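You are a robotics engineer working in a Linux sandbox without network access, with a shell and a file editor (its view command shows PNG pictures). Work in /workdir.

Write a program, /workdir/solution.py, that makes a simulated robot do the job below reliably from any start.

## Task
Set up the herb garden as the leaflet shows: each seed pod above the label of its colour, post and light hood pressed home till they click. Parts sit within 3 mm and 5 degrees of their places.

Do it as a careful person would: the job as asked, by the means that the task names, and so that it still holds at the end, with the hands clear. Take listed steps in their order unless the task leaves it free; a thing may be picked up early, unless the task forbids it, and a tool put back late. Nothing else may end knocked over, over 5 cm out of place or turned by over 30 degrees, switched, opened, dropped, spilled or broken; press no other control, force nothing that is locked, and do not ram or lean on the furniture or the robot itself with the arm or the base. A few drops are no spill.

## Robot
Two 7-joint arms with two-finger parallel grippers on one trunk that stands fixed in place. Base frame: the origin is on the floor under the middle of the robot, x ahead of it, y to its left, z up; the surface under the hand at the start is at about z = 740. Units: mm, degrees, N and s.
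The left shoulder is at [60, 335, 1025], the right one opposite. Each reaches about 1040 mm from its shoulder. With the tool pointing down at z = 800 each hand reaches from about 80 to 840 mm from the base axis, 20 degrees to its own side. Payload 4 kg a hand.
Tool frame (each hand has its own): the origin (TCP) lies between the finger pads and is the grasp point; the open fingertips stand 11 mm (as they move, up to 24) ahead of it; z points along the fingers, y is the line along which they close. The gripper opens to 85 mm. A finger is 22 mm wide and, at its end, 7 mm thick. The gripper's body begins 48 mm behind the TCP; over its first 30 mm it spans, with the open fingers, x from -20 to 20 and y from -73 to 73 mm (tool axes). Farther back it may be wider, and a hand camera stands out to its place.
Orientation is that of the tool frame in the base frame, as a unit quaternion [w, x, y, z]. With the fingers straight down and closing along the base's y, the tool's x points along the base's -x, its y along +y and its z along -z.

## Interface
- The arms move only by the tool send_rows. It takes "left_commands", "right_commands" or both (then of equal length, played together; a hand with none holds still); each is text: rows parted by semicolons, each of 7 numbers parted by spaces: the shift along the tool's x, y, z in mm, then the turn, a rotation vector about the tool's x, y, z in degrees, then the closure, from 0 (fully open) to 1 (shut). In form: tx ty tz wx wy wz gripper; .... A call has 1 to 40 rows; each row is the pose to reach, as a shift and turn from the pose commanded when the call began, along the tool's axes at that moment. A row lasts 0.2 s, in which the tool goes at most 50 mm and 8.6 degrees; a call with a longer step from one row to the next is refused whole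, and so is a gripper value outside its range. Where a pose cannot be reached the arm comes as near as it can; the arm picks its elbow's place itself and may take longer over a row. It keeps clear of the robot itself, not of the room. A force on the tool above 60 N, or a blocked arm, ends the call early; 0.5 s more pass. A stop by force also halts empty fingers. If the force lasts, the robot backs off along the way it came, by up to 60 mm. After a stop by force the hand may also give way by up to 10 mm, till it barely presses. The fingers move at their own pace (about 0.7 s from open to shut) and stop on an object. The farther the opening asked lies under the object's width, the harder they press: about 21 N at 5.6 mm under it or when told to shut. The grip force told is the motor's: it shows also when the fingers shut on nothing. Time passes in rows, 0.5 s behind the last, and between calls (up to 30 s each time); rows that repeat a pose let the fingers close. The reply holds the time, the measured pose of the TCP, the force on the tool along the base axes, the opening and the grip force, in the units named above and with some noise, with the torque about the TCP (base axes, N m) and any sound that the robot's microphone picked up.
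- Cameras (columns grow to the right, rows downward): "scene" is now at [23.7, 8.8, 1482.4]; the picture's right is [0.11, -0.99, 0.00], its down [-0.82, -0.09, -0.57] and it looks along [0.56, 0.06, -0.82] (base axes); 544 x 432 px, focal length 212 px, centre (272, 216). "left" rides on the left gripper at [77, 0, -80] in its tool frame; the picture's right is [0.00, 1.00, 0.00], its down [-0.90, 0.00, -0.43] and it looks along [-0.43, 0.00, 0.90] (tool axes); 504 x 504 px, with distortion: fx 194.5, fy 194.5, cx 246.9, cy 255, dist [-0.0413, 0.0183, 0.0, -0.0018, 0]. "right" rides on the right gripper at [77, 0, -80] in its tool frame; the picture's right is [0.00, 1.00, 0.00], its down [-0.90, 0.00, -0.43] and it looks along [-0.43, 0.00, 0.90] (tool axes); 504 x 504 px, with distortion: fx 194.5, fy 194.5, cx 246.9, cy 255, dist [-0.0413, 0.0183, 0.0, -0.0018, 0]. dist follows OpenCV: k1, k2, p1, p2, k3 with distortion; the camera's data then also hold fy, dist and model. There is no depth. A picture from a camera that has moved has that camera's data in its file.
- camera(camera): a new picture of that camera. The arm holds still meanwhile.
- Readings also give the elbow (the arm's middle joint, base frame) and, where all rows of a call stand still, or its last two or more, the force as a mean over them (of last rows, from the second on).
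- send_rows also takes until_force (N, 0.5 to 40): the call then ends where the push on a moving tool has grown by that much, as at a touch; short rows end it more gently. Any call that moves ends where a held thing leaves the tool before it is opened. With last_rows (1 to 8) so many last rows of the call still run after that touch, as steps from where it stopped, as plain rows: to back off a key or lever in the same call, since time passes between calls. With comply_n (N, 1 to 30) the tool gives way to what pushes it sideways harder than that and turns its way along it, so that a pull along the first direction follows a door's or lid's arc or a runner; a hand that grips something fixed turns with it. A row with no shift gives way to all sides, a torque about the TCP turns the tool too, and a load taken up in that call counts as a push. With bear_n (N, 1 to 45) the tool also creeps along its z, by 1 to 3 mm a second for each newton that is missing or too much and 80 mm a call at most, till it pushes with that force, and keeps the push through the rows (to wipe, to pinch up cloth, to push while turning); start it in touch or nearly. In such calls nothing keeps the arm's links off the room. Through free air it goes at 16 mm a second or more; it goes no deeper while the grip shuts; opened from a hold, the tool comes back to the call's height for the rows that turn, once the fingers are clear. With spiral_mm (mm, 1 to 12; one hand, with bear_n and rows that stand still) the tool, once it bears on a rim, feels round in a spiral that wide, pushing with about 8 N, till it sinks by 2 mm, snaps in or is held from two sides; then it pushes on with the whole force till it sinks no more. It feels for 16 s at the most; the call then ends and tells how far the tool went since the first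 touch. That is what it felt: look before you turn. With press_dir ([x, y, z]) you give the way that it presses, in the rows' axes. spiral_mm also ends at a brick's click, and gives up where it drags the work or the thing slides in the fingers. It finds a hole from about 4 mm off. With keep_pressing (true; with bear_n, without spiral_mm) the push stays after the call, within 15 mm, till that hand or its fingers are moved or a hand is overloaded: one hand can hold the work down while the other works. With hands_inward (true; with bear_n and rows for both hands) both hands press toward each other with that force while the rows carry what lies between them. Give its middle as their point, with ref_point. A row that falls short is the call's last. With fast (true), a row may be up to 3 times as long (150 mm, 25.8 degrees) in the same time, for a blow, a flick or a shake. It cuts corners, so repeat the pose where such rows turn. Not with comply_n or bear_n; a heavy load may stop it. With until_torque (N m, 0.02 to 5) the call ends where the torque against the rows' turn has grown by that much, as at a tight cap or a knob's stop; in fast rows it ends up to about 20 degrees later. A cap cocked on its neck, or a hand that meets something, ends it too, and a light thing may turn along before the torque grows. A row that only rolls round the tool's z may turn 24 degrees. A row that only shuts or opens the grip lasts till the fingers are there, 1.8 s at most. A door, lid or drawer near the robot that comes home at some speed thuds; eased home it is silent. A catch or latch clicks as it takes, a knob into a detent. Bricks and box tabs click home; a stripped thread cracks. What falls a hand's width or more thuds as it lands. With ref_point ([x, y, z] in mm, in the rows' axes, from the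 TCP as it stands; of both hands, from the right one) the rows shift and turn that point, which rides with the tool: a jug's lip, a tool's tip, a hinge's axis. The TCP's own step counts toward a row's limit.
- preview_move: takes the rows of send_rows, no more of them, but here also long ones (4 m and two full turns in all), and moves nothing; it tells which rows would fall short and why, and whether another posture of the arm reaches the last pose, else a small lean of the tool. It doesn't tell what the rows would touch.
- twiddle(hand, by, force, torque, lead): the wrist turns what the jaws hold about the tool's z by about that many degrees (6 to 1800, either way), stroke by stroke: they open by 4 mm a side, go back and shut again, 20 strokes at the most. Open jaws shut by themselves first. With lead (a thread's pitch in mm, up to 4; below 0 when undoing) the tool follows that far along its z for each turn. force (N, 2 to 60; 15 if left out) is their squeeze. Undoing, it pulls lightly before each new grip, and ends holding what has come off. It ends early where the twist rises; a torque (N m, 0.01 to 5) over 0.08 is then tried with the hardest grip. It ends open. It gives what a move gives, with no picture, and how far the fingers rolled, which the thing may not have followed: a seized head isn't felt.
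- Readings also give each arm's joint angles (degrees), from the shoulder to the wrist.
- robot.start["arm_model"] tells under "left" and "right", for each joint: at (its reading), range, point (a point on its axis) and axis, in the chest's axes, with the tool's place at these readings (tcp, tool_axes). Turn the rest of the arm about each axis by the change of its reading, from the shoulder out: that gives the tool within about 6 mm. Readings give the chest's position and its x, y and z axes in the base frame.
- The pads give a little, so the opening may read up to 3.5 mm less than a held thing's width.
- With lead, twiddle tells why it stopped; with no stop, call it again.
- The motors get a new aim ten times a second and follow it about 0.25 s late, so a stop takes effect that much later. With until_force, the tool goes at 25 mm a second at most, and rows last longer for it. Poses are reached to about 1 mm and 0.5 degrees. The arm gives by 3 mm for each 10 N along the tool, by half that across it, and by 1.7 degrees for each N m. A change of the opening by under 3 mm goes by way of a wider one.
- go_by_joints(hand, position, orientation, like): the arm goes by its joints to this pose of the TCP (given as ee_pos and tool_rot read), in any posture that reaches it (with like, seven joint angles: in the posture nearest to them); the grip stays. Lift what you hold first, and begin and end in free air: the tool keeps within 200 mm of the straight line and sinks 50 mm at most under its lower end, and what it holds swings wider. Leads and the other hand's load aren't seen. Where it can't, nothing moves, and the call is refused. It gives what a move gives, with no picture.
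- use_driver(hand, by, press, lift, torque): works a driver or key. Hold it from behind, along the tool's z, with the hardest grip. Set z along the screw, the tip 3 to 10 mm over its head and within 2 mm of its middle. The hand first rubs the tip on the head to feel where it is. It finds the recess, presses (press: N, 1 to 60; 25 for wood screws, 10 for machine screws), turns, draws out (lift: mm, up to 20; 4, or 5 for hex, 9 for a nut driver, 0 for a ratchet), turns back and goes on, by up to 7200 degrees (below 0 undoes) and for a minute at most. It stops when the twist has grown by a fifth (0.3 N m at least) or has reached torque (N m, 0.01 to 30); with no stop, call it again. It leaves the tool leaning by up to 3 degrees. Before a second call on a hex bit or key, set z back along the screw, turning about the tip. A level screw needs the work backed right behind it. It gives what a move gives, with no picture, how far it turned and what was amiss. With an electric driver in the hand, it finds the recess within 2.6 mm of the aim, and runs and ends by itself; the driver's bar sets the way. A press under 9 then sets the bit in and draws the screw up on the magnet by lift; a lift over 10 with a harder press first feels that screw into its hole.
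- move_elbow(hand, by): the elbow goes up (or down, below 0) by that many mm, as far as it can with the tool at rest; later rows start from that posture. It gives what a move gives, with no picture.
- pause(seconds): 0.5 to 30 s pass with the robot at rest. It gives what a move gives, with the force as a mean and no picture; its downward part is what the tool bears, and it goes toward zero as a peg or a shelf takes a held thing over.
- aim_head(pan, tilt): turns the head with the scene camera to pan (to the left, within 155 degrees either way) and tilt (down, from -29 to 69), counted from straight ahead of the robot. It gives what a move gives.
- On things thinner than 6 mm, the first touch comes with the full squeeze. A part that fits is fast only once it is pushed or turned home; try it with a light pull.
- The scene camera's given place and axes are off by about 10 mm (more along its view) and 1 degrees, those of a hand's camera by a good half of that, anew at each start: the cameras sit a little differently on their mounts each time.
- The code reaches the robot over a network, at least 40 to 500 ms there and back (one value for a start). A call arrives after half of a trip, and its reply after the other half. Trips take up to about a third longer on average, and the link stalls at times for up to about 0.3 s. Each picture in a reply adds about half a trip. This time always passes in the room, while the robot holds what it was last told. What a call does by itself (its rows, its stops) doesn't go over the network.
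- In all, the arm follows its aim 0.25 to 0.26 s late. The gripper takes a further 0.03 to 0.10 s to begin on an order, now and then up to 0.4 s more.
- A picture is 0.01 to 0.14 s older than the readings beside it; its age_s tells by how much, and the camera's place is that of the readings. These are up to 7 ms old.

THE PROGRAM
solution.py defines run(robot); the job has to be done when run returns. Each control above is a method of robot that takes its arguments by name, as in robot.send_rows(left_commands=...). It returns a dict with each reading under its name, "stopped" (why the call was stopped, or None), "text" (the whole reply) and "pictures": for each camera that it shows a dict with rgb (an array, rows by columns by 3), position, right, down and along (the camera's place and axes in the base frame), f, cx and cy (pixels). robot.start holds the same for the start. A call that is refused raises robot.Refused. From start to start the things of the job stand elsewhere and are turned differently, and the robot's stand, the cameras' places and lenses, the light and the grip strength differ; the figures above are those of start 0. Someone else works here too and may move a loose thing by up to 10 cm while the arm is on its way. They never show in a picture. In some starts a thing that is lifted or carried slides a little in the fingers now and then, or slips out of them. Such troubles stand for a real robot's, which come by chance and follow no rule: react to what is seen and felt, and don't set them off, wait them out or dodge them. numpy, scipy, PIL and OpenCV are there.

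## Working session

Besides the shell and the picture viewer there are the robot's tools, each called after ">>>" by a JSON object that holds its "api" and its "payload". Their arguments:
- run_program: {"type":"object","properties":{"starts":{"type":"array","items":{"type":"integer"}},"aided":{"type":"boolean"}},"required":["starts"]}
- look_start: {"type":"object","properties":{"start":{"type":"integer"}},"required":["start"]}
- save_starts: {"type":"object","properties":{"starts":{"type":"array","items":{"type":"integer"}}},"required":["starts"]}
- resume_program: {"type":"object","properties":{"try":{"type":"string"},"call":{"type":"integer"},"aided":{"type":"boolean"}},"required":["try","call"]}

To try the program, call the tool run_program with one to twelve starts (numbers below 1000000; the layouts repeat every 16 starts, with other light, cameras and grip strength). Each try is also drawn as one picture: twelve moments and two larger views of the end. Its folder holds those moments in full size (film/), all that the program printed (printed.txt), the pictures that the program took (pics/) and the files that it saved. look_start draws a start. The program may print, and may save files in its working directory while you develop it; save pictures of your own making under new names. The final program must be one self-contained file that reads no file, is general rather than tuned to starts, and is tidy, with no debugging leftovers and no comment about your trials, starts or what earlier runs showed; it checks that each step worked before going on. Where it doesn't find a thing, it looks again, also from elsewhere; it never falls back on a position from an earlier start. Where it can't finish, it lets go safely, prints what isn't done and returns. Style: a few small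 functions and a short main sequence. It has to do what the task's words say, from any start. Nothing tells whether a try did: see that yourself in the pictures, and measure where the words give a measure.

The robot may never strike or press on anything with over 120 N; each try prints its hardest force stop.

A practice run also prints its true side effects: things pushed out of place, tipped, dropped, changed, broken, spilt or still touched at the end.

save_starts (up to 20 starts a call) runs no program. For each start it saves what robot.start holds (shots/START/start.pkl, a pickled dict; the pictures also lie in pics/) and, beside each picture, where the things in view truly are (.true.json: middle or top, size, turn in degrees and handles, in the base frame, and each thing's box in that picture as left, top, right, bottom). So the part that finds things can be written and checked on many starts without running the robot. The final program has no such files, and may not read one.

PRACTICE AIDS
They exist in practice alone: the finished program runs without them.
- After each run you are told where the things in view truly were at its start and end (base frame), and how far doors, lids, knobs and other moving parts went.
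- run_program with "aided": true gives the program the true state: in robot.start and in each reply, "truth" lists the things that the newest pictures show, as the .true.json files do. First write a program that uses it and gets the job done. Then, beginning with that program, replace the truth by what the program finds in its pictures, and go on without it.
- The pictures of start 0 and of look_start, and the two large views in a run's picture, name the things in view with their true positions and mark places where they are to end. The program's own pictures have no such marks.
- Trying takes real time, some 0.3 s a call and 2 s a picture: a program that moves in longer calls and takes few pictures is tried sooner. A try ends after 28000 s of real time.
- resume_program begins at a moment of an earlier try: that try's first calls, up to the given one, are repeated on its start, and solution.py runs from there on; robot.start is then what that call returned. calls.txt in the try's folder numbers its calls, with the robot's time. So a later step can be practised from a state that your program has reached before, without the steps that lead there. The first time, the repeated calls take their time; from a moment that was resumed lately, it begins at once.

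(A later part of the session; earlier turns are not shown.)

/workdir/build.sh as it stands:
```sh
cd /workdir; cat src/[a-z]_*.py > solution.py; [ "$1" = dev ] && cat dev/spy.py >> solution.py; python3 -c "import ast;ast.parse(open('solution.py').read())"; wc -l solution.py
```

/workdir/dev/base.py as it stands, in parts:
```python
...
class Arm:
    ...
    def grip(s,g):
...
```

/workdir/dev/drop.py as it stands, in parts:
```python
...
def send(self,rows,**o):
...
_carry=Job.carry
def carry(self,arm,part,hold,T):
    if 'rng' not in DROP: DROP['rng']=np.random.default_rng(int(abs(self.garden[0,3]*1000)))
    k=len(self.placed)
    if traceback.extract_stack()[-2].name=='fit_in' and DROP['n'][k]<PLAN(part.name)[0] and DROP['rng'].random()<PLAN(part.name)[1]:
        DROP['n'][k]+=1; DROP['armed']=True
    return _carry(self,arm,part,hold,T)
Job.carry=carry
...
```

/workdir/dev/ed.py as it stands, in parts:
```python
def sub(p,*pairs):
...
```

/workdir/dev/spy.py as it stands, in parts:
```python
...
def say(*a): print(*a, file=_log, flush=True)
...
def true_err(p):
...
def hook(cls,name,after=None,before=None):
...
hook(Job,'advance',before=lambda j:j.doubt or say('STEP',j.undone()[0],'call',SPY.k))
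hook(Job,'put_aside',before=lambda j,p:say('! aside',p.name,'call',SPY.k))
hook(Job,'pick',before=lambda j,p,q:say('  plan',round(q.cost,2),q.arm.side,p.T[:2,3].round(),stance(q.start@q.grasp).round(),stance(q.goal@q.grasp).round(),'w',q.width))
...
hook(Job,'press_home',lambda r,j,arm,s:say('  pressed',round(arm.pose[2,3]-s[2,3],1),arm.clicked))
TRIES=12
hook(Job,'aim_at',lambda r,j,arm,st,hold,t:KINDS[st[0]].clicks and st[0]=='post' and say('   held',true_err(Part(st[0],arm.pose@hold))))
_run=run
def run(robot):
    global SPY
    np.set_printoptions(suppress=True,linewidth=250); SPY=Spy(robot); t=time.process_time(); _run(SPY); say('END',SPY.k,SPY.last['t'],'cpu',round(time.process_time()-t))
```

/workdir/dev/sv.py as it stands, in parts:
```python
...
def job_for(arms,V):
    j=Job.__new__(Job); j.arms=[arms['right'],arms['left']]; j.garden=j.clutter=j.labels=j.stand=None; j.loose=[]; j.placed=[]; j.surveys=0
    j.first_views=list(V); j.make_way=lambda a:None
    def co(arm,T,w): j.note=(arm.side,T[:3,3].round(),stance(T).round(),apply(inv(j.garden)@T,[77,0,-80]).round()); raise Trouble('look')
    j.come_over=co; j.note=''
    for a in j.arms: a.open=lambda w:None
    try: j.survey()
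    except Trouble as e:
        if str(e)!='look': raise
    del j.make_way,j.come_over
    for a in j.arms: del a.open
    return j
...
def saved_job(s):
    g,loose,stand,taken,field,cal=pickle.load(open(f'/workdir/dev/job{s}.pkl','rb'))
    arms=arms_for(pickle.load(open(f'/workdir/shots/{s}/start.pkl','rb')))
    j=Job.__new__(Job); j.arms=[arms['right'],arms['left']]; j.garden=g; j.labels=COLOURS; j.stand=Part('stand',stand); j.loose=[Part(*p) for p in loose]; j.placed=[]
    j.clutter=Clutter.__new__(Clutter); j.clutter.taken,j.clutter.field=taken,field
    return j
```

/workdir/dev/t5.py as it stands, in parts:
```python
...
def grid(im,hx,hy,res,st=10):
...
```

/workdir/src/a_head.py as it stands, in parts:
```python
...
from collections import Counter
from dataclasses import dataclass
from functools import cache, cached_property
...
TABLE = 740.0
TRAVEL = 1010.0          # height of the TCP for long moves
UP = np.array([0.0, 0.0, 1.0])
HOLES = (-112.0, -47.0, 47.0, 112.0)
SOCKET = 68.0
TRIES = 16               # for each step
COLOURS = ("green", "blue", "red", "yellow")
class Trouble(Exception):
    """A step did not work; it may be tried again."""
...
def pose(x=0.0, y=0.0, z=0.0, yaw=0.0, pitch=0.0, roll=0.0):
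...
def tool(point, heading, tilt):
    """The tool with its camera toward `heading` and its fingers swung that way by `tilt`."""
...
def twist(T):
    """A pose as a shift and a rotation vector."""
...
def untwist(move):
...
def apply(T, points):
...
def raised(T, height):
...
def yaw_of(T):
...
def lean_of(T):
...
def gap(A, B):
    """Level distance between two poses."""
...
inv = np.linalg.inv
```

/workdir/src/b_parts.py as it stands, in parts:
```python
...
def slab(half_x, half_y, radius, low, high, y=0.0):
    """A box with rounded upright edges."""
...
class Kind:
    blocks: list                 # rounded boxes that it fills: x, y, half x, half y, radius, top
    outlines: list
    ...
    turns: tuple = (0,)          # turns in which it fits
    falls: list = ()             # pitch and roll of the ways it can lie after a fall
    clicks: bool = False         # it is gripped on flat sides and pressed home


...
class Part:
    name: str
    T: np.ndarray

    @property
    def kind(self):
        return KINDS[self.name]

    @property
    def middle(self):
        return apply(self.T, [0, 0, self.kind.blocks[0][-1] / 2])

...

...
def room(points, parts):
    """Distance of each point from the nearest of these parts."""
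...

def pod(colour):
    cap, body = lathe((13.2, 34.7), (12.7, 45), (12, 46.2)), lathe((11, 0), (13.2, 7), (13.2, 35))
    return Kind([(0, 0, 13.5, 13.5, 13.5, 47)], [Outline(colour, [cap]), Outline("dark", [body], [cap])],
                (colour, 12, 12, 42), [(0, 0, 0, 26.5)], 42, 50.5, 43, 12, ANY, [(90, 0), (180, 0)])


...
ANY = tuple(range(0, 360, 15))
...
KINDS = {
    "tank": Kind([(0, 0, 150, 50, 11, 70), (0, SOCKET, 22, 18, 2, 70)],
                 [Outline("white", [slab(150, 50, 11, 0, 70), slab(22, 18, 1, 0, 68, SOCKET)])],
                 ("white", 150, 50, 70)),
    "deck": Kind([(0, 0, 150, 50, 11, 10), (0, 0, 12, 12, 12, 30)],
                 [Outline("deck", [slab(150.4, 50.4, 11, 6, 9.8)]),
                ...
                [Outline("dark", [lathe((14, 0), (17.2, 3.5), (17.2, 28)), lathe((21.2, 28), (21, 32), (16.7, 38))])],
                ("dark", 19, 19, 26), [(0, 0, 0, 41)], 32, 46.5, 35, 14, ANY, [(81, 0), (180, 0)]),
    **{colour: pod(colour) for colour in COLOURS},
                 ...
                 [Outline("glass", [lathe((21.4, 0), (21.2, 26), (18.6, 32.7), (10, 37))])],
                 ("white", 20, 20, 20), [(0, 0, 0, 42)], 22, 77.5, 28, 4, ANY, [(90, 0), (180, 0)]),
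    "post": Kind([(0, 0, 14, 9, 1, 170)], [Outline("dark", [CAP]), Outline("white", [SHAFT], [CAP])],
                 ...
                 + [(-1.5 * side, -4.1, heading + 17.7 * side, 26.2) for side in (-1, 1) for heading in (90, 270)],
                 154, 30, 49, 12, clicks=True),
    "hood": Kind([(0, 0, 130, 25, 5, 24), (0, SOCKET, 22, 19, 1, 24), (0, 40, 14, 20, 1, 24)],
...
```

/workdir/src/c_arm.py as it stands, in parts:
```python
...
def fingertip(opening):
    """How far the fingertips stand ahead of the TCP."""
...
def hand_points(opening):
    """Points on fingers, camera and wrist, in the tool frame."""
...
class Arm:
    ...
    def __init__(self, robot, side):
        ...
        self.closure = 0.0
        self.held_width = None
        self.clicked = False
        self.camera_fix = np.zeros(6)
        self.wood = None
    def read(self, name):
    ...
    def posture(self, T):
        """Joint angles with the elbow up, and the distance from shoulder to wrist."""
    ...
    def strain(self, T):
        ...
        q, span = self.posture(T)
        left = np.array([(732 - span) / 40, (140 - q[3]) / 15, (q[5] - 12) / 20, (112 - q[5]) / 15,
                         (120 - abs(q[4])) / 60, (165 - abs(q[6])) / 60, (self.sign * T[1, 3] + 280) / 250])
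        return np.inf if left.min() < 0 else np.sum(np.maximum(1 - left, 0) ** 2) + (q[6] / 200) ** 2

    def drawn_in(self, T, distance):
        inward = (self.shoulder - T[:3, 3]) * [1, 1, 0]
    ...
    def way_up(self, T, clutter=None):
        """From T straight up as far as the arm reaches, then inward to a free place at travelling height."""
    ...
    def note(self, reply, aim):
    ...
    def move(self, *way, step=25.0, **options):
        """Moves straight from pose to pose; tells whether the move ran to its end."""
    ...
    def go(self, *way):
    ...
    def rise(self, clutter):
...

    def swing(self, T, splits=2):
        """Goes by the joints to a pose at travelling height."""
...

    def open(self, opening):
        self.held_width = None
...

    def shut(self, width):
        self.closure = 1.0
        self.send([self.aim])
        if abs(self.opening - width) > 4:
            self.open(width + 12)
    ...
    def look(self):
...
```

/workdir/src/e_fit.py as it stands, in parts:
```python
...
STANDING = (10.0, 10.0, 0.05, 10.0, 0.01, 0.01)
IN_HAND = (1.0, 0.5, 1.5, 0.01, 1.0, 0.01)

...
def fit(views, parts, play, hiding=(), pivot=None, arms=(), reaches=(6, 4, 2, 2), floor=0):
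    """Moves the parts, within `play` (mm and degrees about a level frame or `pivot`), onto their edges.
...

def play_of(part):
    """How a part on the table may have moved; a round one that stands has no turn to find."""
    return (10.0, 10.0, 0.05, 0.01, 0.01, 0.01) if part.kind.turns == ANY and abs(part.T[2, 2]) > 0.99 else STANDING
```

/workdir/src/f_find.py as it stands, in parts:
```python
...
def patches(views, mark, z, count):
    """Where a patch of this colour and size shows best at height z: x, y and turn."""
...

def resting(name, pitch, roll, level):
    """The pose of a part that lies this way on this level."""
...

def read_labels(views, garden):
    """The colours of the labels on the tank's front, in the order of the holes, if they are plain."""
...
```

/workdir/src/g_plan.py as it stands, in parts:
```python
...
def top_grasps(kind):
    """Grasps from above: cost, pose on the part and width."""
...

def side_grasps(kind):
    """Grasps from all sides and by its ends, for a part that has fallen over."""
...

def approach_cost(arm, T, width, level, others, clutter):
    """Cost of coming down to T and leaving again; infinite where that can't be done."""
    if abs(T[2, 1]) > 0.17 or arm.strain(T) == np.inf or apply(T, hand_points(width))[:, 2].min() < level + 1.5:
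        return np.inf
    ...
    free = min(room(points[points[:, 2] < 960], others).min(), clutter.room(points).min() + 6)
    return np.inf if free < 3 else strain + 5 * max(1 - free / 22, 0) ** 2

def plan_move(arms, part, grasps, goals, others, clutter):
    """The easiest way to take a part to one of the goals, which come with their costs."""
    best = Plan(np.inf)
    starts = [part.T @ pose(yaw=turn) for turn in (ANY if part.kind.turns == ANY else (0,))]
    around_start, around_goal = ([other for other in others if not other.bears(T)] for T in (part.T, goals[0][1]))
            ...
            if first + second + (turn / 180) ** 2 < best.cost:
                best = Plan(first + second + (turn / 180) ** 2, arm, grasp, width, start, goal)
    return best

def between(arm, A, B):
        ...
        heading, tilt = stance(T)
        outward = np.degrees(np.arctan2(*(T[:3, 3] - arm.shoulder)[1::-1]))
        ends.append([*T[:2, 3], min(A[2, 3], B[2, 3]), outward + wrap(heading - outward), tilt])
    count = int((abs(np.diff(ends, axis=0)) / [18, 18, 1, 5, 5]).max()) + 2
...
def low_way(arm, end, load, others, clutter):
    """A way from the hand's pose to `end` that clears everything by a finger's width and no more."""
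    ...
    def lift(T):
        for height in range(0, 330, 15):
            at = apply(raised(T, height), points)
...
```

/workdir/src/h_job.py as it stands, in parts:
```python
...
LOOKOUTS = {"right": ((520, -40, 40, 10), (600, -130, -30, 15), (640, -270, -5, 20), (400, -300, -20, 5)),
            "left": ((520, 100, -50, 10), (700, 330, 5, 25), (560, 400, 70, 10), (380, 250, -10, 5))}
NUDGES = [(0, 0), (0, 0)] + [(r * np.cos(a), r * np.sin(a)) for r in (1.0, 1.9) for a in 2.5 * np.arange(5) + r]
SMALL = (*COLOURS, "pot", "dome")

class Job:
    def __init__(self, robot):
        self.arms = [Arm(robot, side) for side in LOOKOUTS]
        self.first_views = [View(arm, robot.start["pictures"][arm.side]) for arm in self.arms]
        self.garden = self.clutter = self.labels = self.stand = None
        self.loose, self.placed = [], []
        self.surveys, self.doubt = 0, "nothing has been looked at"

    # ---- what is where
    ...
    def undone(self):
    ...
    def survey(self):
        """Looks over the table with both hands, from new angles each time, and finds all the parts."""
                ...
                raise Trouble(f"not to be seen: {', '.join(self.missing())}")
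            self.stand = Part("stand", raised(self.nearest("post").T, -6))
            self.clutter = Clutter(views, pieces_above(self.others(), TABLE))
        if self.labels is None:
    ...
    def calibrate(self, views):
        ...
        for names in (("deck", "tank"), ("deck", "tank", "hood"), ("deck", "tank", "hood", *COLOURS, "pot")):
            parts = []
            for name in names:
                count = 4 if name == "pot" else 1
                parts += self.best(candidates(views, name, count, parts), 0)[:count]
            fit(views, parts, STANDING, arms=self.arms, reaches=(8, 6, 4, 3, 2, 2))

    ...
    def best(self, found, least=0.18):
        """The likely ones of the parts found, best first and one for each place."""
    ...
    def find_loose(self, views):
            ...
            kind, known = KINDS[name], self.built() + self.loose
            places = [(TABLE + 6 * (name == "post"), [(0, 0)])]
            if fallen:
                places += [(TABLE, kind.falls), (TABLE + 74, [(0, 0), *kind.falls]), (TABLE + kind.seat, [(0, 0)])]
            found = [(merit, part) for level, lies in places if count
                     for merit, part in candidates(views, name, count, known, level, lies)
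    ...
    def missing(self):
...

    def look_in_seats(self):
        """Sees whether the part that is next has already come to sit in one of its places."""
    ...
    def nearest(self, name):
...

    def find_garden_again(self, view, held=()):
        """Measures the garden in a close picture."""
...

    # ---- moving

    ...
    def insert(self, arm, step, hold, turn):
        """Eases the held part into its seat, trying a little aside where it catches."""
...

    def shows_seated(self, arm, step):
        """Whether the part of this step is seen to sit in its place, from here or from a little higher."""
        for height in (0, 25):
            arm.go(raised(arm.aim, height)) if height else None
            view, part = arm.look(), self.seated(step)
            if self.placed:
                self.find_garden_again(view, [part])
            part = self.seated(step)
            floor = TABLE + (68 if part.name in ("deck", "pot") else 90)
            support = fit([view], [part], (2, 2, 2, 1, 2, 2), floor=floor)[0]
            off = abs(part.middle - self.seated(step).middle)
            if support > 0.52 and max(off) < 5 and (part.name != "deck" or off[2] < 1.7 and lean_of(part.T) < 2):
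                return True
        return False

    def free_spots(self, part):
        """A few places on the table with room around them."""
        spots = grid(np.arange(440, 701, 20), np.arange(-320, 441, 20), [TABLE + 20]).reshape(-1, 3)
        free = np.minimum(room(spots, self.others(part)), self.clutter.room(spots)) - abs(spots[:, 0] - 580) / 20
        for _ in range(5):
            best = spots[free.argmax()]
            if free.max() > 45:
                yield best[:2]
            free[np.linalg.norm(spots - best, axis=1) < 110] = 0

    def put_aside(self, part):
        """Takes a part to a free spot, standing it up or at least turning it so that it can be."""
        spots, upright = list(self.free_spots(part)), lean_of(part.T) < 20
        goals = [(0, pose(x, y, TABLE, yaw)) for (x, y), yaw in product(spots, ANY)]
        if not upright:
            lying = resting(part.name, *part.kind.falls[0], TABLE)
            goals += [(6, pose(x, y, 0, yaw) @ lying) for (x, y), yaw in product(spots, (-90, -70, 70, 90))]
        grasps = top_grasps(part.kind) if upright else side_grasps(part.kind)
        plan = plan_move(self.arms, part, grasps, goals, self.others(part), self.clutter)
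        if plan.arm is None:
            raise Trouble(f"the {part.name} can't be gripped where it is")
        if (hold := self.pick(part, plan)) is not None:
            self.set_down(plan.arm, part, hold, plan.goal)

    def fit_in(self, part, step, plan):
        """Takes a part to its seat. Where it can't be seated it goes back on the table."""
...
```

View /workdir/dev/a.png

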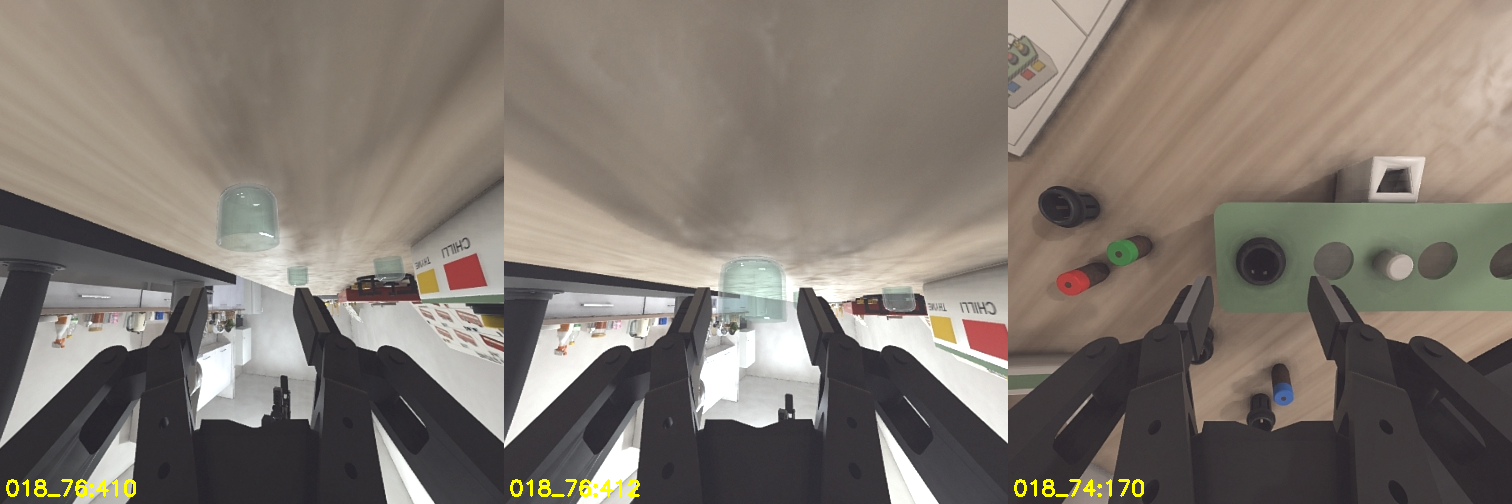

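```bash
cd /workdir; cp -r src src_v018; cat > dev/e1.py <<'E'
import sys; sys.path.insert(0,'/workdir/dev')
from ed import sub
sub('src/a_head.py',("TRIES = 16               # for each step","TRIES = 24               # for each step"))
sub('src/b_parts.py',
("    falls: list = ()             # pitch and roll of the ways it can lie after a fall\n",
 "    falls: list = ()             # the ways it can lie after a fall\n    lying_mark: tuple = ()       # the patch that it is found by then, if that is another one\n"),
("43, 12, ANY, [(90, 0), (180, 0)])","43, 12, ANY, tipped(90, 180))"),
("35, 14, ANY, [(81, 0), (180, 0)]),","35, 14, ANY, tipped(83, 180)),"),
("28, 4, ANY, [(90, 0), (180, 0)]),","28, 4, ANY, tipped(90, 116, 180)),"),
("slab(22, 18, 1, 0, 68, SOCKET)","slab(22, 18, 1, 0, 70, SOCKET)"),
("154, 30, 49, 12, clicks=True),","154, 30, 49, 12, falls=[pose(pitch=90) @ pose(yaw=face) for face in (90, -90, -17.7, 197.7)],\n                 lying_mark=(\"white\", 77, 12, 77), clicks=True),"),
("def pod(colour):","def tipped(*pitches):\n    return [pose(pitch=pitch) for pitch in pitches]\n\n\ndef pod(colour):"),
("""    @property
    def foot(self):""","""    @property
    def mark(self):
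        return self.kind.lying_mark if self.kind.lying_mark and lean_of(self.T) > 45 else self.kind.mark

    @property
    def foot(self):"""))
sub('src/c_arm.py',
("""        left = np.array([(732 - span) / 40, (140 - q[3]) / 15, (q[5] - 12) / 20, (112 - q[5]) / 15,
                         (120 - abs(q[4])) / 60, (165 - abs(q[6])) / 60, (self.sign * T[1, 3] + 280) / 250])""",
"""        left = np.array([(732 - span) / 40, (66 - q[0]) / 15, (q[0] + 40) / 20, (140 - q[3]) / 15,
                         (120 - abs(q[4])) / 60, (q[5] - 12) / 20, (112 - q[5]) / 15, (165 - abs(q[6])) / 60,
                         (self.sign * T[1, 3] + 280) / 250])"""),
("if abs(self.opening - width) > 4:","if abs(self.opening - width) > tolerance:"),
("def shut(self, width):","def shut(self, width, tolerance=5):"))
s=open('/workdir/src/c_arm.py').read()
a=s.index("    def swing(self"); b=s.index("    def open(self")
s=s[:a]+'''    def by_joints(self, T):
        """Tells whether there was a way by the joints to this pose, with the elbow up."""
        turn = np.roll(Rotation.from_matrix(T[:3, :3]).as_quat(), 1)
        try:
            reply = self.robot.go_by_joints(hand=self.side, position=T[:3, 3].tolist(),
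                                            orientation=turn.tolist(), like=self.posture(T)[0].tolist())
        except self.robot.Refused:
            return False
        if not self.note(reply, T):
            raise Trouble("the arm was stopped on its way")
        return True

    def swing(self, T):
        """Goes to a pose at travelling height, if need be by way of easier ones."""
        for _ in range(3):
            if self.by_joints(T):
                return
            middle = (T[:3, 3] + self.pose[:3, 3]) / 2
            easy = self.way_up(tool(middle, self.outward(middle), 10))[-1]
            if not self.by_joints(easy):
                self.go(easy)
        raise Trouble("the arm found no way there")

'''+s[b:]
s=s.replace('''    def drawn_in(self''','''    def outward(self, point):
        """The heading from the shoulder to this point."""
        return np.degrees(np.arctan2(*(point - self.shoulder)[1::-1]))

    def drawn_in(self''')
open('/workdir/src/c_arm.py','w').write(s)

s=open('/workdir/src/f_find.py').read()
a=s.index("def resting("); b=s.index("def read_labels")
s=s[:a]+'''def resting(name, lie, level):
    """A part that lies this way on this level."""
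    return Part(name, raised(lie, level - Part(name, lie).foot))


def pieces_above(parts, level):
    return [piece for part in parts for piece in part.pieces if piece[:, 2].max() > level + 3]


def best_lie(views, rest, x, y, turn, hiding=()):
    """Fits a resting part with its mark near x, y in every turn; gives the best one and its support."""
    _, half_x, half_y, height = rest.mark
    mark = apply(rest.T, [0, 0, height])
    yaws = (0, 180) if half_x > half_y else (0,) if spins(rest) else ANY[::2]
    tries = [Part(rest.name, pose(x, y, 0, turn + yaw) @ pose(*-mark[:2]) @ rest.T) for yaw in yaws]
    support = fit(views, tries, STANDING, hiding, reaches=(7, 4, 3, 2))
    return support.max(), tries[support.argmax()]


def candidates(views, name, count, known, level=TABLE, lies=(UPRIGHT,)):
    """Places where a part of this kind may rest on this level, each with its merit."""
    for rest in (resting(name, lie, level) for lie in lies):
        z = apply(rest.T, [0, 0, rest.mark[3]])[2]
        for x, y, turn, clearness in patches(views, rest.mark, z, count + 4):
            if room([[x, y, z]], known)[0] > 2:
                support, part = best_lie(views, rest, x, y, turn, pieces_above(known, max(level, z - 35)))
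                yield support * clearness ** 0.5, part


'''+s[b:]
open('/workdir/src/f_find.py','w').write(s)
sub('src/a_head.py',("UP = np.array([0.0, 0.0, 1.0])\n","UPRIGHT = np.eye(4)\n"))
sub('src/e_fit.py',
('''def play_of(part):
    """How a part on the table may have moved; a round one that stands has no turn to find."""
    return (10.0, 10.0, 0.05, 0.01, 0.01, 0.01) if part.kind.turns == ANY and abs(part.T[2, 2]) > 0.99 else STANDING
''','''def spins(part):
    """Whether it is round and stands on one of its ends, so that its turn does not matter."""
    return part.kind.turns == ANY and abs(part.T[2, 2]) > 0.9


def play_of(part):
    """How a part that rests somewhere may have moved."""
    return (10.0, 10.0, 0.05, 0.01, 0.01, 0.01) if spins(part) else STANDING
'''),
("IN_HAND = (1.0, 0.5, 1.5, 0.01, 1.0, 0.01)","IN_HAND = (1.0, 0.5, 1.5, 0.3, 1.0, 0.01)"))

s=open('/workdir/src/g_plan.py').read()
a=s.index("def side_grasps("); b=s.index("def approach_cost")
s=s[:a]+'''def side_grasps(part):
    """Grasps from all slants and by its ends, for a part that has fallen over."""
    kind, along = part.kind, np.degrees(np.arctan2(part.T[1, 2], part.T[0, 2]))
    width, length = 2 * np.mean(kind.blocks[0][2:4]), kind.blocks[0][-1]
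    ways = [(0, height, turn, width) for height in (kind.grip - 3, kind.grip - 12) for turn in (0, 180)]
    if length < 70 and abs(part.T[2, 2]) < 0.2:
        ways += [(1, length / 2, turn, length) for turn in (90, 270)]
    for (cost, height, turn, opening), tilt in product(ways, range(-30, 81, 10)):
        T = tool(apply(part.T, [0, 0, height]), along + turn, tilt) @ pose(z=7 - fingertip(opening))
        lift = max(part.foot + 2 - apply(T, hand_points(opening))[:, 2].min(), 0)
        if lift < 7:
            yield cost + lift / 10 + (tilt < -20), inv(part.T) @ raised(T, lift), opening


'''+s[b:]
open('/workdir/src/g_plan.py','w').write(s)
sub('src/g_plan.py',
("    if abs(T[2, 1]) > 0.17 or arm","    if abs(T[2, 1]) > 0.5 or arm"),
("strain + 5 * max(1 - free / 22, 0) ** 2","strain + 5 * max(1 - free / 22, 0) ** 2 + (4 * T[2, 1]) ** 2"),
("(ANY if part.kind.turns == ANY else (0,))","(ANY if spins(part) else (0,))"),
("        outward = np.degrees(np.arctan2(*(T[:3, 3] - arm.shoulder)[1::-1]))\n","        outward = arm.outward(T[:3, 3])\n"),
("for height in range(0, 330, 15):","for height in range(0, 330, 10):"),
('''    """The easiest way to take a part to one of the goals, which come with their costs."""''','''    """The easiest way to take a part to one of the goals, which come with their costs; None if there is none."""'''),
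("width, start, goal)\n    return best","width, start, goal)\n    return best if best.arm else None"))
E
python3 dev/e1.py; grep -n "\bUP\b" src/*.py
```

```text
(no output)
```

```bash
cd /workdir; cat > dev/e2.py <<'E'
import sys; sys.path.insert(0,'/workdir/dev')
from ed import sub
sub('src/c_arm.py',
("        self.held_width = None\n        self.clicked","        self.held_width = None\n        self.part = self.hold = None      # what it has gripped, and that part's pose in the tool frame\n        self.clicked"),
('''    def shut(self, width, tolerance=5):
        self.closure = 1.0
        self.send([self.aim])
        if abs(self.opening - width) > tolerance:
            self.open(width + 12)
            raise Trouble("the fingers did not close on it")
        self.held_width = self.opening
''','''    def grip(self, part, width, tolerance):
        """Shuts the fingers; tells whether they hold something of this width."""
        before, self.closure = self.opening, 1.0
        self.send([self.aim])
        if abs(self.opening - width) > tolerance:
            self.open(before)
            return False
        self.held_width, self.part, self.hold = self.opening, part, inv(self.pose) @ part.T
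        return True

    def let_go(self):
        if self.give > 1.2:
            self.move(raised(self.aim, self.give))
        self.open(self.held_width + 12)
        self.go(raised(self.aim, 55))
'''))
s=open('/workdir/src/h_job.py').read()
a=s.index("    def look_in_seats(self)"); b=s.index("    def find_garden_again")
s=s[:a]+s[b:]
s=s[:s.index("    # ---- moving")]+'''    def shows_seated(self, arm, step):
        """Whether the part of this step is seen to sit in its place, from here or from a little higher."""
        for height in (0, 25):
            if height:
                arm.go(raised(arm.aim, height))
            view = arm.look()
            if self.placed:
                self.find_garden_again(view, [self.seated(step)])
            part = self.seated(step)
            floor = TABLE + (68 if part.name in ("deck", "pot") else 90)
            support = fit([view], [part], (2, 2, 2, 1, 2, 2), floor=floor)[0]
            off = abs(part.middle - self.seated(step).middle)
            level = part.name != "deck" or off[2] < 1.7 and lean_of(part.T) < 2
            if support > (0.55 if part.kind.clicks else 0.68) and max(off) < 4 and level:
                return True
        return False

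    # ---- planning

    def plan(self, part, grasps, goals, ignored=()):
        """Plans a move; the oftener the step has failed, the more freely it picks among the grasps."""
        grasps = [(cost + min(self.failures, 4) * self.chance.random() / 2, *grasp) for cost, *grasp in grasps]
        others = [other for other in self.others(part) if other not in ignored]
        return plan_move(self.arms, part, sorted(grasps, key=lambda grasp: grasp[0]), goals, others, self.clutter)

    def free_places(self, part, lie=UPRIGHT, yaws=ANY, cost=0.0):
        """A few places on the table with room around them, the nearer the cheaper."""
        if part.name in LARGE:
            return [(0, self.homes[part.name])]
        spots, places = grid(np.arange(440, 701, 20), np.arange(-320, 441, 20), [TABLE + 20]).reshape(-1, 3), []
        free = np.minimum(room(spots, self.others(part)), self.clutter.room(spots)) - abs(spots[:, 0] - 580) / 20
        while free.max() > 45 and len(places) < 6 * len(yaws):
            spot = spots[free.argmax()]
            free[np.linalg.norm(spots - spot, axis=1) < 110] = 0
            rest = pose(*spot[:2]) @ resting(part.name, lie, TABLE).T
            places += [(cost + gap(rest, part.T) / 300, pose(*rest[:3, 3], yaw) @ lie) for yaw in yaws]
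        return places

    def plan_aside(self, part):
        """A plan that stands the part on a free place, or at least turns it so that it can be stood up."""
        if lean_of(part.T) < 60:
            return self.plan(part, top_grasps(part.kind), self.free_places(part))
        lying = self.free_places(part, part.kind.falls[0], (-90, -70, 70, 90), 6)
        return self.plan(part, side_grasps(part), self.free_places(part) + lying)

    def plan_seating(self, part, step):
        """A plan that takes the part straight to its seat, if it stands so that this can be done."""
        if lean_of(part.T) < 3 and (part.name in SMALL or part.foot < TABLE + 10):
            goals = [(0, self.seated(step).T @ pose(yaw=turn)) for turn in part.kind.turns]
            return self.plan(part, top_grasps(part.kind), goals)

    # ---- moving

    def make_way(self, arm=None):
        """Lifts both hands, and takes those aside that are not this one."""
        for other in self.arms:
            other.rise(self.clutter)
            aside = tool((330, 400 * other.sign, 1030), 0, 0)
            if other is not arm and gap(other.pose, aside) > 30:
                other.swing(aside)

    def come_over(self, arm, T, width=None):
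        """Goes up, across and down to a hand's width above T, opening for a part of this width."""
        self.make_way(arm)
        *knee, top = arm.way_up(T, self.clutter)
        arm.swing(top)
        if width:
            arm.closure = 1 - (width + 12) / 85
        arm.go(*(stop for stop in knee if stop[2, 3] > T[2, 3] + 50), raised(T, 50))

    def is_as_thought(self, part, view):
        """Tries the other ways a part may lie against a close picture, and keeps the best."""
        _, half_x, half_y, height = part.mark
        if half_x > half_y:
            return True
        lies = [UPRIGHT, *part.kind.falls] if self.surveys > 1 and part.name in SMALL else [UPRIGHT]
        x, y, _ = apply(part.T, [0, 0, height])
        support, rival = max((best_lie([view], resting(part.name, lie, part.foot), x, y, 0) for lie in lies),
                             key=lambda entry: entry[0])
        if support < max(fit([view], [part], play_of(part))[0] + 0.1, 0.55):
            return True
        part.T = rival.T
        return False

    def pick(self, part, plan):
        """Looks, goes round the part, looks again and grips it.

        Gives False where the first look shows that it needs another plan.
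        """
        def shift(view, reaches=(7, 4, 2, 2)):
            before = Part(part.name, part.T)
            if fit([view], [part], play_of(part), reaches=reaches)[0] < 0.35:
                self.mistaken.append(before.middle)
                raise Trouble(f"the {part.name} is not where it was")
            return gap(part.T, before.T)

        arm, part.T = plan.arm, plan.start
        self.come_over(arm, part.T @ plan.grasp, plan.width)
        view = arm.look()
        if not self.is_as_thought(part, view) or shift(view, (9, 5, 3, 2)) > 8:
            return False
        target = part.T @ plan.grasp
        if not arm.move(raised(target, 45), target, step=5, until_force=5) or shift(arm.look()) > 6:
            raise Trouble(f"the fingers did not get round the {part.name}")
        if not arm.grip(part, plan.width, 5.5):
            raise Trouble(f"the fingers did not close on the {part.name}")
        if part.kind.clicks:     # the pads have squared it and set it between them
            arm.hold = inv(plan.grasp @ untwist(twist(inv(arm.hold @ plan.grasp)) * [1, 0, 1, 0, 1, 0]))
        else:
            shift(arm.look())
            arm.hold = inv(arm.pose) @ part.T
        return True

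    def carry(self, arm, T):
        """Takes the held part to T: close over everything, or high up where it has to be turned over."""
        end = T @ inv(arm.hold)
        if arm.aim[2, :3] @ end[2, :3] < 0.94:
            self.come_over(arm, raised(end, -45))
        else:
            arm.go(*low_way(arm, end, Part(arm.part.name, arm.hold).body, self.others(arm.part), self.clutter))

    def set_down(self, arm, T):
        self.carry(arm, raised(T, 45))
        end = T @ inv(arm.hold)
        if arm.move(raised(end, 8), step=4, until_force=3):
            arm.move(raised(end, -25), step=1.3, until_force=3)
        arm.let_go()
        arm.part.T = T

    def unload(self):
        """Puts what a hand still holds back where it came from or, failing that, straight down."""
        for arm in self.arms:
            if arm.held_width:
                with suppress(Trouble):
                    self.set_down(arm, arm.part.T)
            if arm.held_width:
                arm.move(raised(arm.aim, TABLE - arm.aim[2, 3]), step=4, until_force=3)
                arm.let_go()

    def aim_at(self, arm, step, turn):
        """Measures the garden and the held part anew; gives the hand's pose with the part seated."""
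        view, held = arm.look(), Part(step[0], arm.pose @ arm.hold)
        slid = Part(held.name, held.T)
        if not held.kind.clicks and fit([view], [slid], IN_HAND, pivot=arm.pose, reaches=(5, 3, 2))[0] > 0.55:
            held = slid
        if held.name not in LARGE:
            self.find_garden_again(view, [held])
        return self.seated(step).T @ pose(yaw=turn) @ inv(held.T) @ arm.pose

    def insert(self, arm, step, turn):
        """Eases the held part into its seat, trying a little aside where it catches."""
        kind = KINDS[step[0]]
        arm.go(raised(self.aim_at(arm, step, turn), kind.lead))
        force, pace, search = (15, 2.0, 1.7) if kind.clicks else (3, 1.3, 1.0)
        arm.clicked = False
        for nudge in search * np.array(NUDGES):
            seat = pose(*nudge) @ self.aim_at(arm, step, turn)
            if arm.move(raised(seat, kind.lead - 3), raised(seat, -5 - 0.4 * force), step=pace, until_force=force):
                raise Trouble(f"there is nothing under the {step[0]}")
            short = arm.pose[2, 3] - seat[2, 3]
            if short < kind.slack:
                return seat
            arm.go(raised(arm.aim, arm.give + max(kind.lead - short, 3)))
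        raise Trouble(f"the {step[0]} does not go in")

    def press_home(self, arm, seat):
        """Presses harder where no click has come yet."""
        if not arm.clicked:
            arm.move(raised(arm.aim, (seat - arm.aim)[2, 3] - 10), step=2, until_force=20)
        if not arm.clicked and (arm.give < 2 or arm.pose[2, 3] - seat[2, 3] > 1.5):
            raise Trouble("it does not click home")

    # ---- the steps

    def fit_in(self, part, step, plan):
        """Takes a part to its seat and sees that it sits there."""
        arm = plan.arm
        if part.name in LARGE:   # in the hand it will hide the garden
            self.come_over(arm, plan.goal @ plan.grasp, plan.width)
            self.find_garden_again(arm.look())
        if not self.pick(part, plan):
            return
        self.carry(arm, raised(plan.goal, part.kind.lead + 25))
        seat = self.insert(arm, step, yaw_of(inv(self.garden) @ plan.goal))
        if part.kind.clicks:
            self.press_home(arm, seat)
        arm.let_go()
        if not (self.shows_seated(arm, step) or part.kind.clicks):
            raise Trouble(f"the {part.name} is not in its place")
        self.tick_off(step, [part])

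    def tick_off(self, step, parts):
        self.loose = [part for part in self.loose if part not in parts]
        self.placed.append(step)
        self.failures = 0

    def take_out(self, step, ignored):
        """Feels in a seat for a part that sits askew, and puts that on the table."""
        part = Part(step[0], raised(self.seated(step).T, 6))
        grasps = [(cost, grasp, width + 20) for cost, grasp, width in top_grasps(part.kind)]
        if plan := self.plan(part, grasps, self.free_places(part), ignored):
            part.T, target = plan.start, plan.start @ plan.grasp
            self.come_over(plan.arm, target, plan.width)
            plan.arm.move(target, step=4, until_force=3)
            if plan.arm.grip(part, plan.width - 20, 11):
                self.loose = [other for other in self.loose if other not in ignored]
                self.set_down(plan.arm, plan.goal)
                raise Trouble(f"the {part.name} sat askew")

    def look_in_seats(self):
        """Sees whether the part that is next has come to sit in one of its places, well or askew."""
        name, unclear = self.undone()[0][0], []
        for step in (step for step in self.undone() if step[0] == name):
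            seated = self.seated(step)
            there = [part for part in self.loose
                     if part.name == name and gap(part.T, seated.T) < 15 and lean_of(part.T) < 60]
            if not (there or self.missing()[name]):
                continue
            if plan := self.plan(seated, top_grasps(seated.kind), [(0, seated.T)], there):
                self.come_over(plan.arm, plan.start @ plan.grasp, plan.width)
                if self.shows_seated(plan.arm, step):
                    self.tick_off(step, there)
                else:
                    unclear.append((step, there))
        for step, there in sorted(unclear, key=lambda entry: not entry[1]):
            if name in SMALL and (there or self.missing()[name]):
                self.take_out(step, there)

    def advance(self):
        """Does the next step of the leaflet, or what has to come before it."""
        if self.doubt:
            self.unload()
            self.survey()
            return self.look_in_seats()
        step = self.undone()[0]
        parts = sorted((part for part in self.loose if part.name == step[0]), key=lambda part: gap(part.T, self.garden))
        if not parts:
            raise Trouble(f"the {step[0]} is not to be seen")
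        for part in parts:
            if plan := self.plan_seating(part, step):
                return self.fit_in(part, step, plan)
        around = [other for other in self.loose if other.name in SMALL and 0 < gap(other.T, parts[0].T) < 130]
        for part in parts + sorted(around, key=lambda other: gap(other.T, parts[0].T)):
            if plan := self.plan_aside(part):
                return self.pick(part, plan) and self.set_down(plan.arm, plan.goal)
        raise Trouble(f"the {step[0]} can't be gripped where it is")

    def withdraw(self):
        self.unload()
        self.make_way()

    def attempt(self, action):
        try:
            action()
        except (Trouble, self.robot.Refused) as trouble:
            self.doubt = trouble
            self.failures += 1
'''
open('/workdir/src/h_job.py','w').write(s)
sub('src/h_job.py',
('SMALL = (*COLOURS, "pot", "dome")','SMALL, LARGE = (*COLOURS, "pot", "dome"), ("deck", "hood")'),
("        self.arms = [Arm(robot, side) for side in LOOKOUTS]\n","        self.robot, self.arms = robot, [Arm(robot, side) for side in LOOKOUTS]\n"),
("""        self.loose, self.placed = [], []
        self.surveys, self.doubt = 0, "nothing has been looked at"
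""","""        self.loose, self.placed, self.homes = [], [], {}
        self.mistaken = []       # places where a close look did not show the part
        self.doubt = "nothing has been looked at"
        self.surveys, self.failures, self.chance = 0, 0, np.random.default_rng(0)
"""),
("""            self.stand = Part("stand", raised(self.nearest("post").T, -6))
""","""            self.homes = {part.name: part.T for part in self.loose}
            self.stand = Part("stand", raised(self.homes["post"], -6))
"""),
("""        parts = []
        for merit, part in sorted(found, key=lambda entry: -entry[0]):
""","""        parts = []
        found = [(merit / 2 ** sum(np.linalg.norm(part.middle - place) < 12 for place in self.mistaken), part)
                 for merit, part in found]
        for merit, part in sorted(found, key=lambda entry: -entry[0]):
"""),
("""            places = [(TABLE + 6 * (name == "post"), [(0, 0)])]
            if fallen:
                places += [(TABLE, kind.falls), (TABLE + 74, [(0, 0), *kind.falls]), (TABLE + kind.seat, [(0, 0)])]
""","""            places = [(TABLE + 6 * (name == "post"), [UPRIGHT])]
            if fallen:
                places += [(TABLE, [UPRIGHT] * (name == "post") + list(kind.falls)), (TABLE + kind.seat, [UPRIGHT]),
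                           (TABLE + (74 if self.placed else 70), [UPRIGHT, *kind.falls])]
"""))
sub('src/a_head.py',("from dataclasses","from contextlib import suppress\nfrom dataclasses"))
open('/workdir/src/z_main.py','w').write('''

def run(robot):
    job, tries = Job(robot), Counter()
    while job.undone() and tries[len(job.placed)] < TRIES:
        tries[len(job.placed)] += 1
        job.attempt(job.advance)
    job.attempt(job.withdraw)
    if job.undone():
        print("Not done:", ", ".join(name for name, *_ in job.undone()))
        print("Because", job.doubt or "the tries for this step are used up")
''')
sub('dev/spy.py',
("hook(Job,'put_aside',before=lambda j,p:say('! aside',p.name,'call',SPY.k))","hook(Job,'plan_aside',lambda r,j,p:say('! aside',p.name,int(lean_of(p.T)),r and int(lean_of(r.goal)),'call',SPY.k))\nhook(Job,'take_out',before=lambda j,s,i:say('! take_out',s,'call',SPY.k))"),
("TRIES=12","TRIES=16"),
("hook(Job,'aim_at',lambda r,j,arm,st,hold,t:KINDS[st[0]].clicks and st[0]=='post' and say('   held',true_err(Part(st[0],arm.pose@hold))))","hook(Job,'aim_at',lambda r,j,arm,st,t:st[0] not in SMALL and say('   held',true_err(Part(st[0],arm.pose@arm.hold))))"))
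sub('dev/drop.py',("def carry(self,arm,part,hold,T):\n","def carry(self,arm,T):\n    part=arm.part\n"),("_carry(self,arm,part,hold,T)","_carry(self,arm,T)"))
sub('dev/sv.py',("j.placed=[]; j.surveys=0","j.placed=[]; j.surveys=0; j.mistaken=[]"),("for p in loose]; j.placed=[]","for p in loose]; j.placed=[]; j.mistaken=[]; j.failures=0; j.chance=np.random.default_rng(0); j.homes={p.name:p.T for p in j.loose}"))
E
python3 dev/e2.py; sh build.sh; cat dev/t26.py; ls dev/job*.pkl | tr '\n' ' '
```

```text
1214 solution.py
from sv import *
rng=np.random.default_rng(int(sys.argv[1])); N=int(sys.argv[2]); res=[]
for i in range(N):
    s=rng.choice([1,2,3,4,8,10,12,15,23,32,37,38,41,43]); j=saved_job(s); k=rng.integers(1,13)
    for st in j.steps()[:k]: j.loose.remove(j.nearest(st[0])); j.placed.append(st)
    st=j.undone()[0]; p=j.nearest(st[0]); lie=p.kind.falls[int(rng.random()<.25)]
    while True:
        f=rng.random(); xy=f*p.T[:2,3]+(1-f)*j.seated(st).T[:2,3]+rng.normal(0,45,2)
        T=pose(*xy,0,rng.uniform(0,360))@resting(p.name,*lie,TABLE); q=Part(p.name,T)
        if room(q.body,j.others(p)).min()>2 and j.clutter.room(q.body).min()>0: break
    p.T=T; log=[]; t0=time.time(); near=room(q.body,j.others(p)).min()
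    def pick(part,plan):
        log.append((plan.arm.side[0],round(plan.cost,1).item(),stance(plan.start@plan.grasp).round().tolist(),stance(plan.goal@plan.grasp).round().tolist(),plan.goal[:2,3].round().tolist()))
        plan.arm.aim=raised(plan.start@plan.grasp,50); return inv(plan.grasp)
    def set_down(arm,part,hold,T):
        low_way(arm,raised(T,45)@inv(hold),Part(part.name,hold).body,j.others(part),j.clutter); part.T=T
    j.pick,j.set_down=pick,set_down
    try:
        while lean_of(p.T)>20 and len(log)<4: j.put_aside(p)
    except Trouble as e: log.append(str(e))
    res.append(lean_of(p.T)<20); print(s,p.name,lie,xy.round(),'dir',round(np.degrees(np.arctan2(T[1,2],T[0,2]))),'near',round(near),res[-1],round(time.time()-t0),log,flush=True)
print(np.mean(res))
dev/job1.pkl dev/job10.pkl dev/job12.pkl dev/job15.pkl dev/job17.pkl dev/job19.pkl dev/job2.pkl dev/job23.pkl dev/job24.pkl dev/job3.pkl dev/job32.pkl dev/job34.pkl dev/job36.pkl dev/job37.pkl dev/job38.pkl dev/job4.pkl dev/job41.pkl dev/job42.pkl dev/job43.pkl dev/job8.pkl 
```

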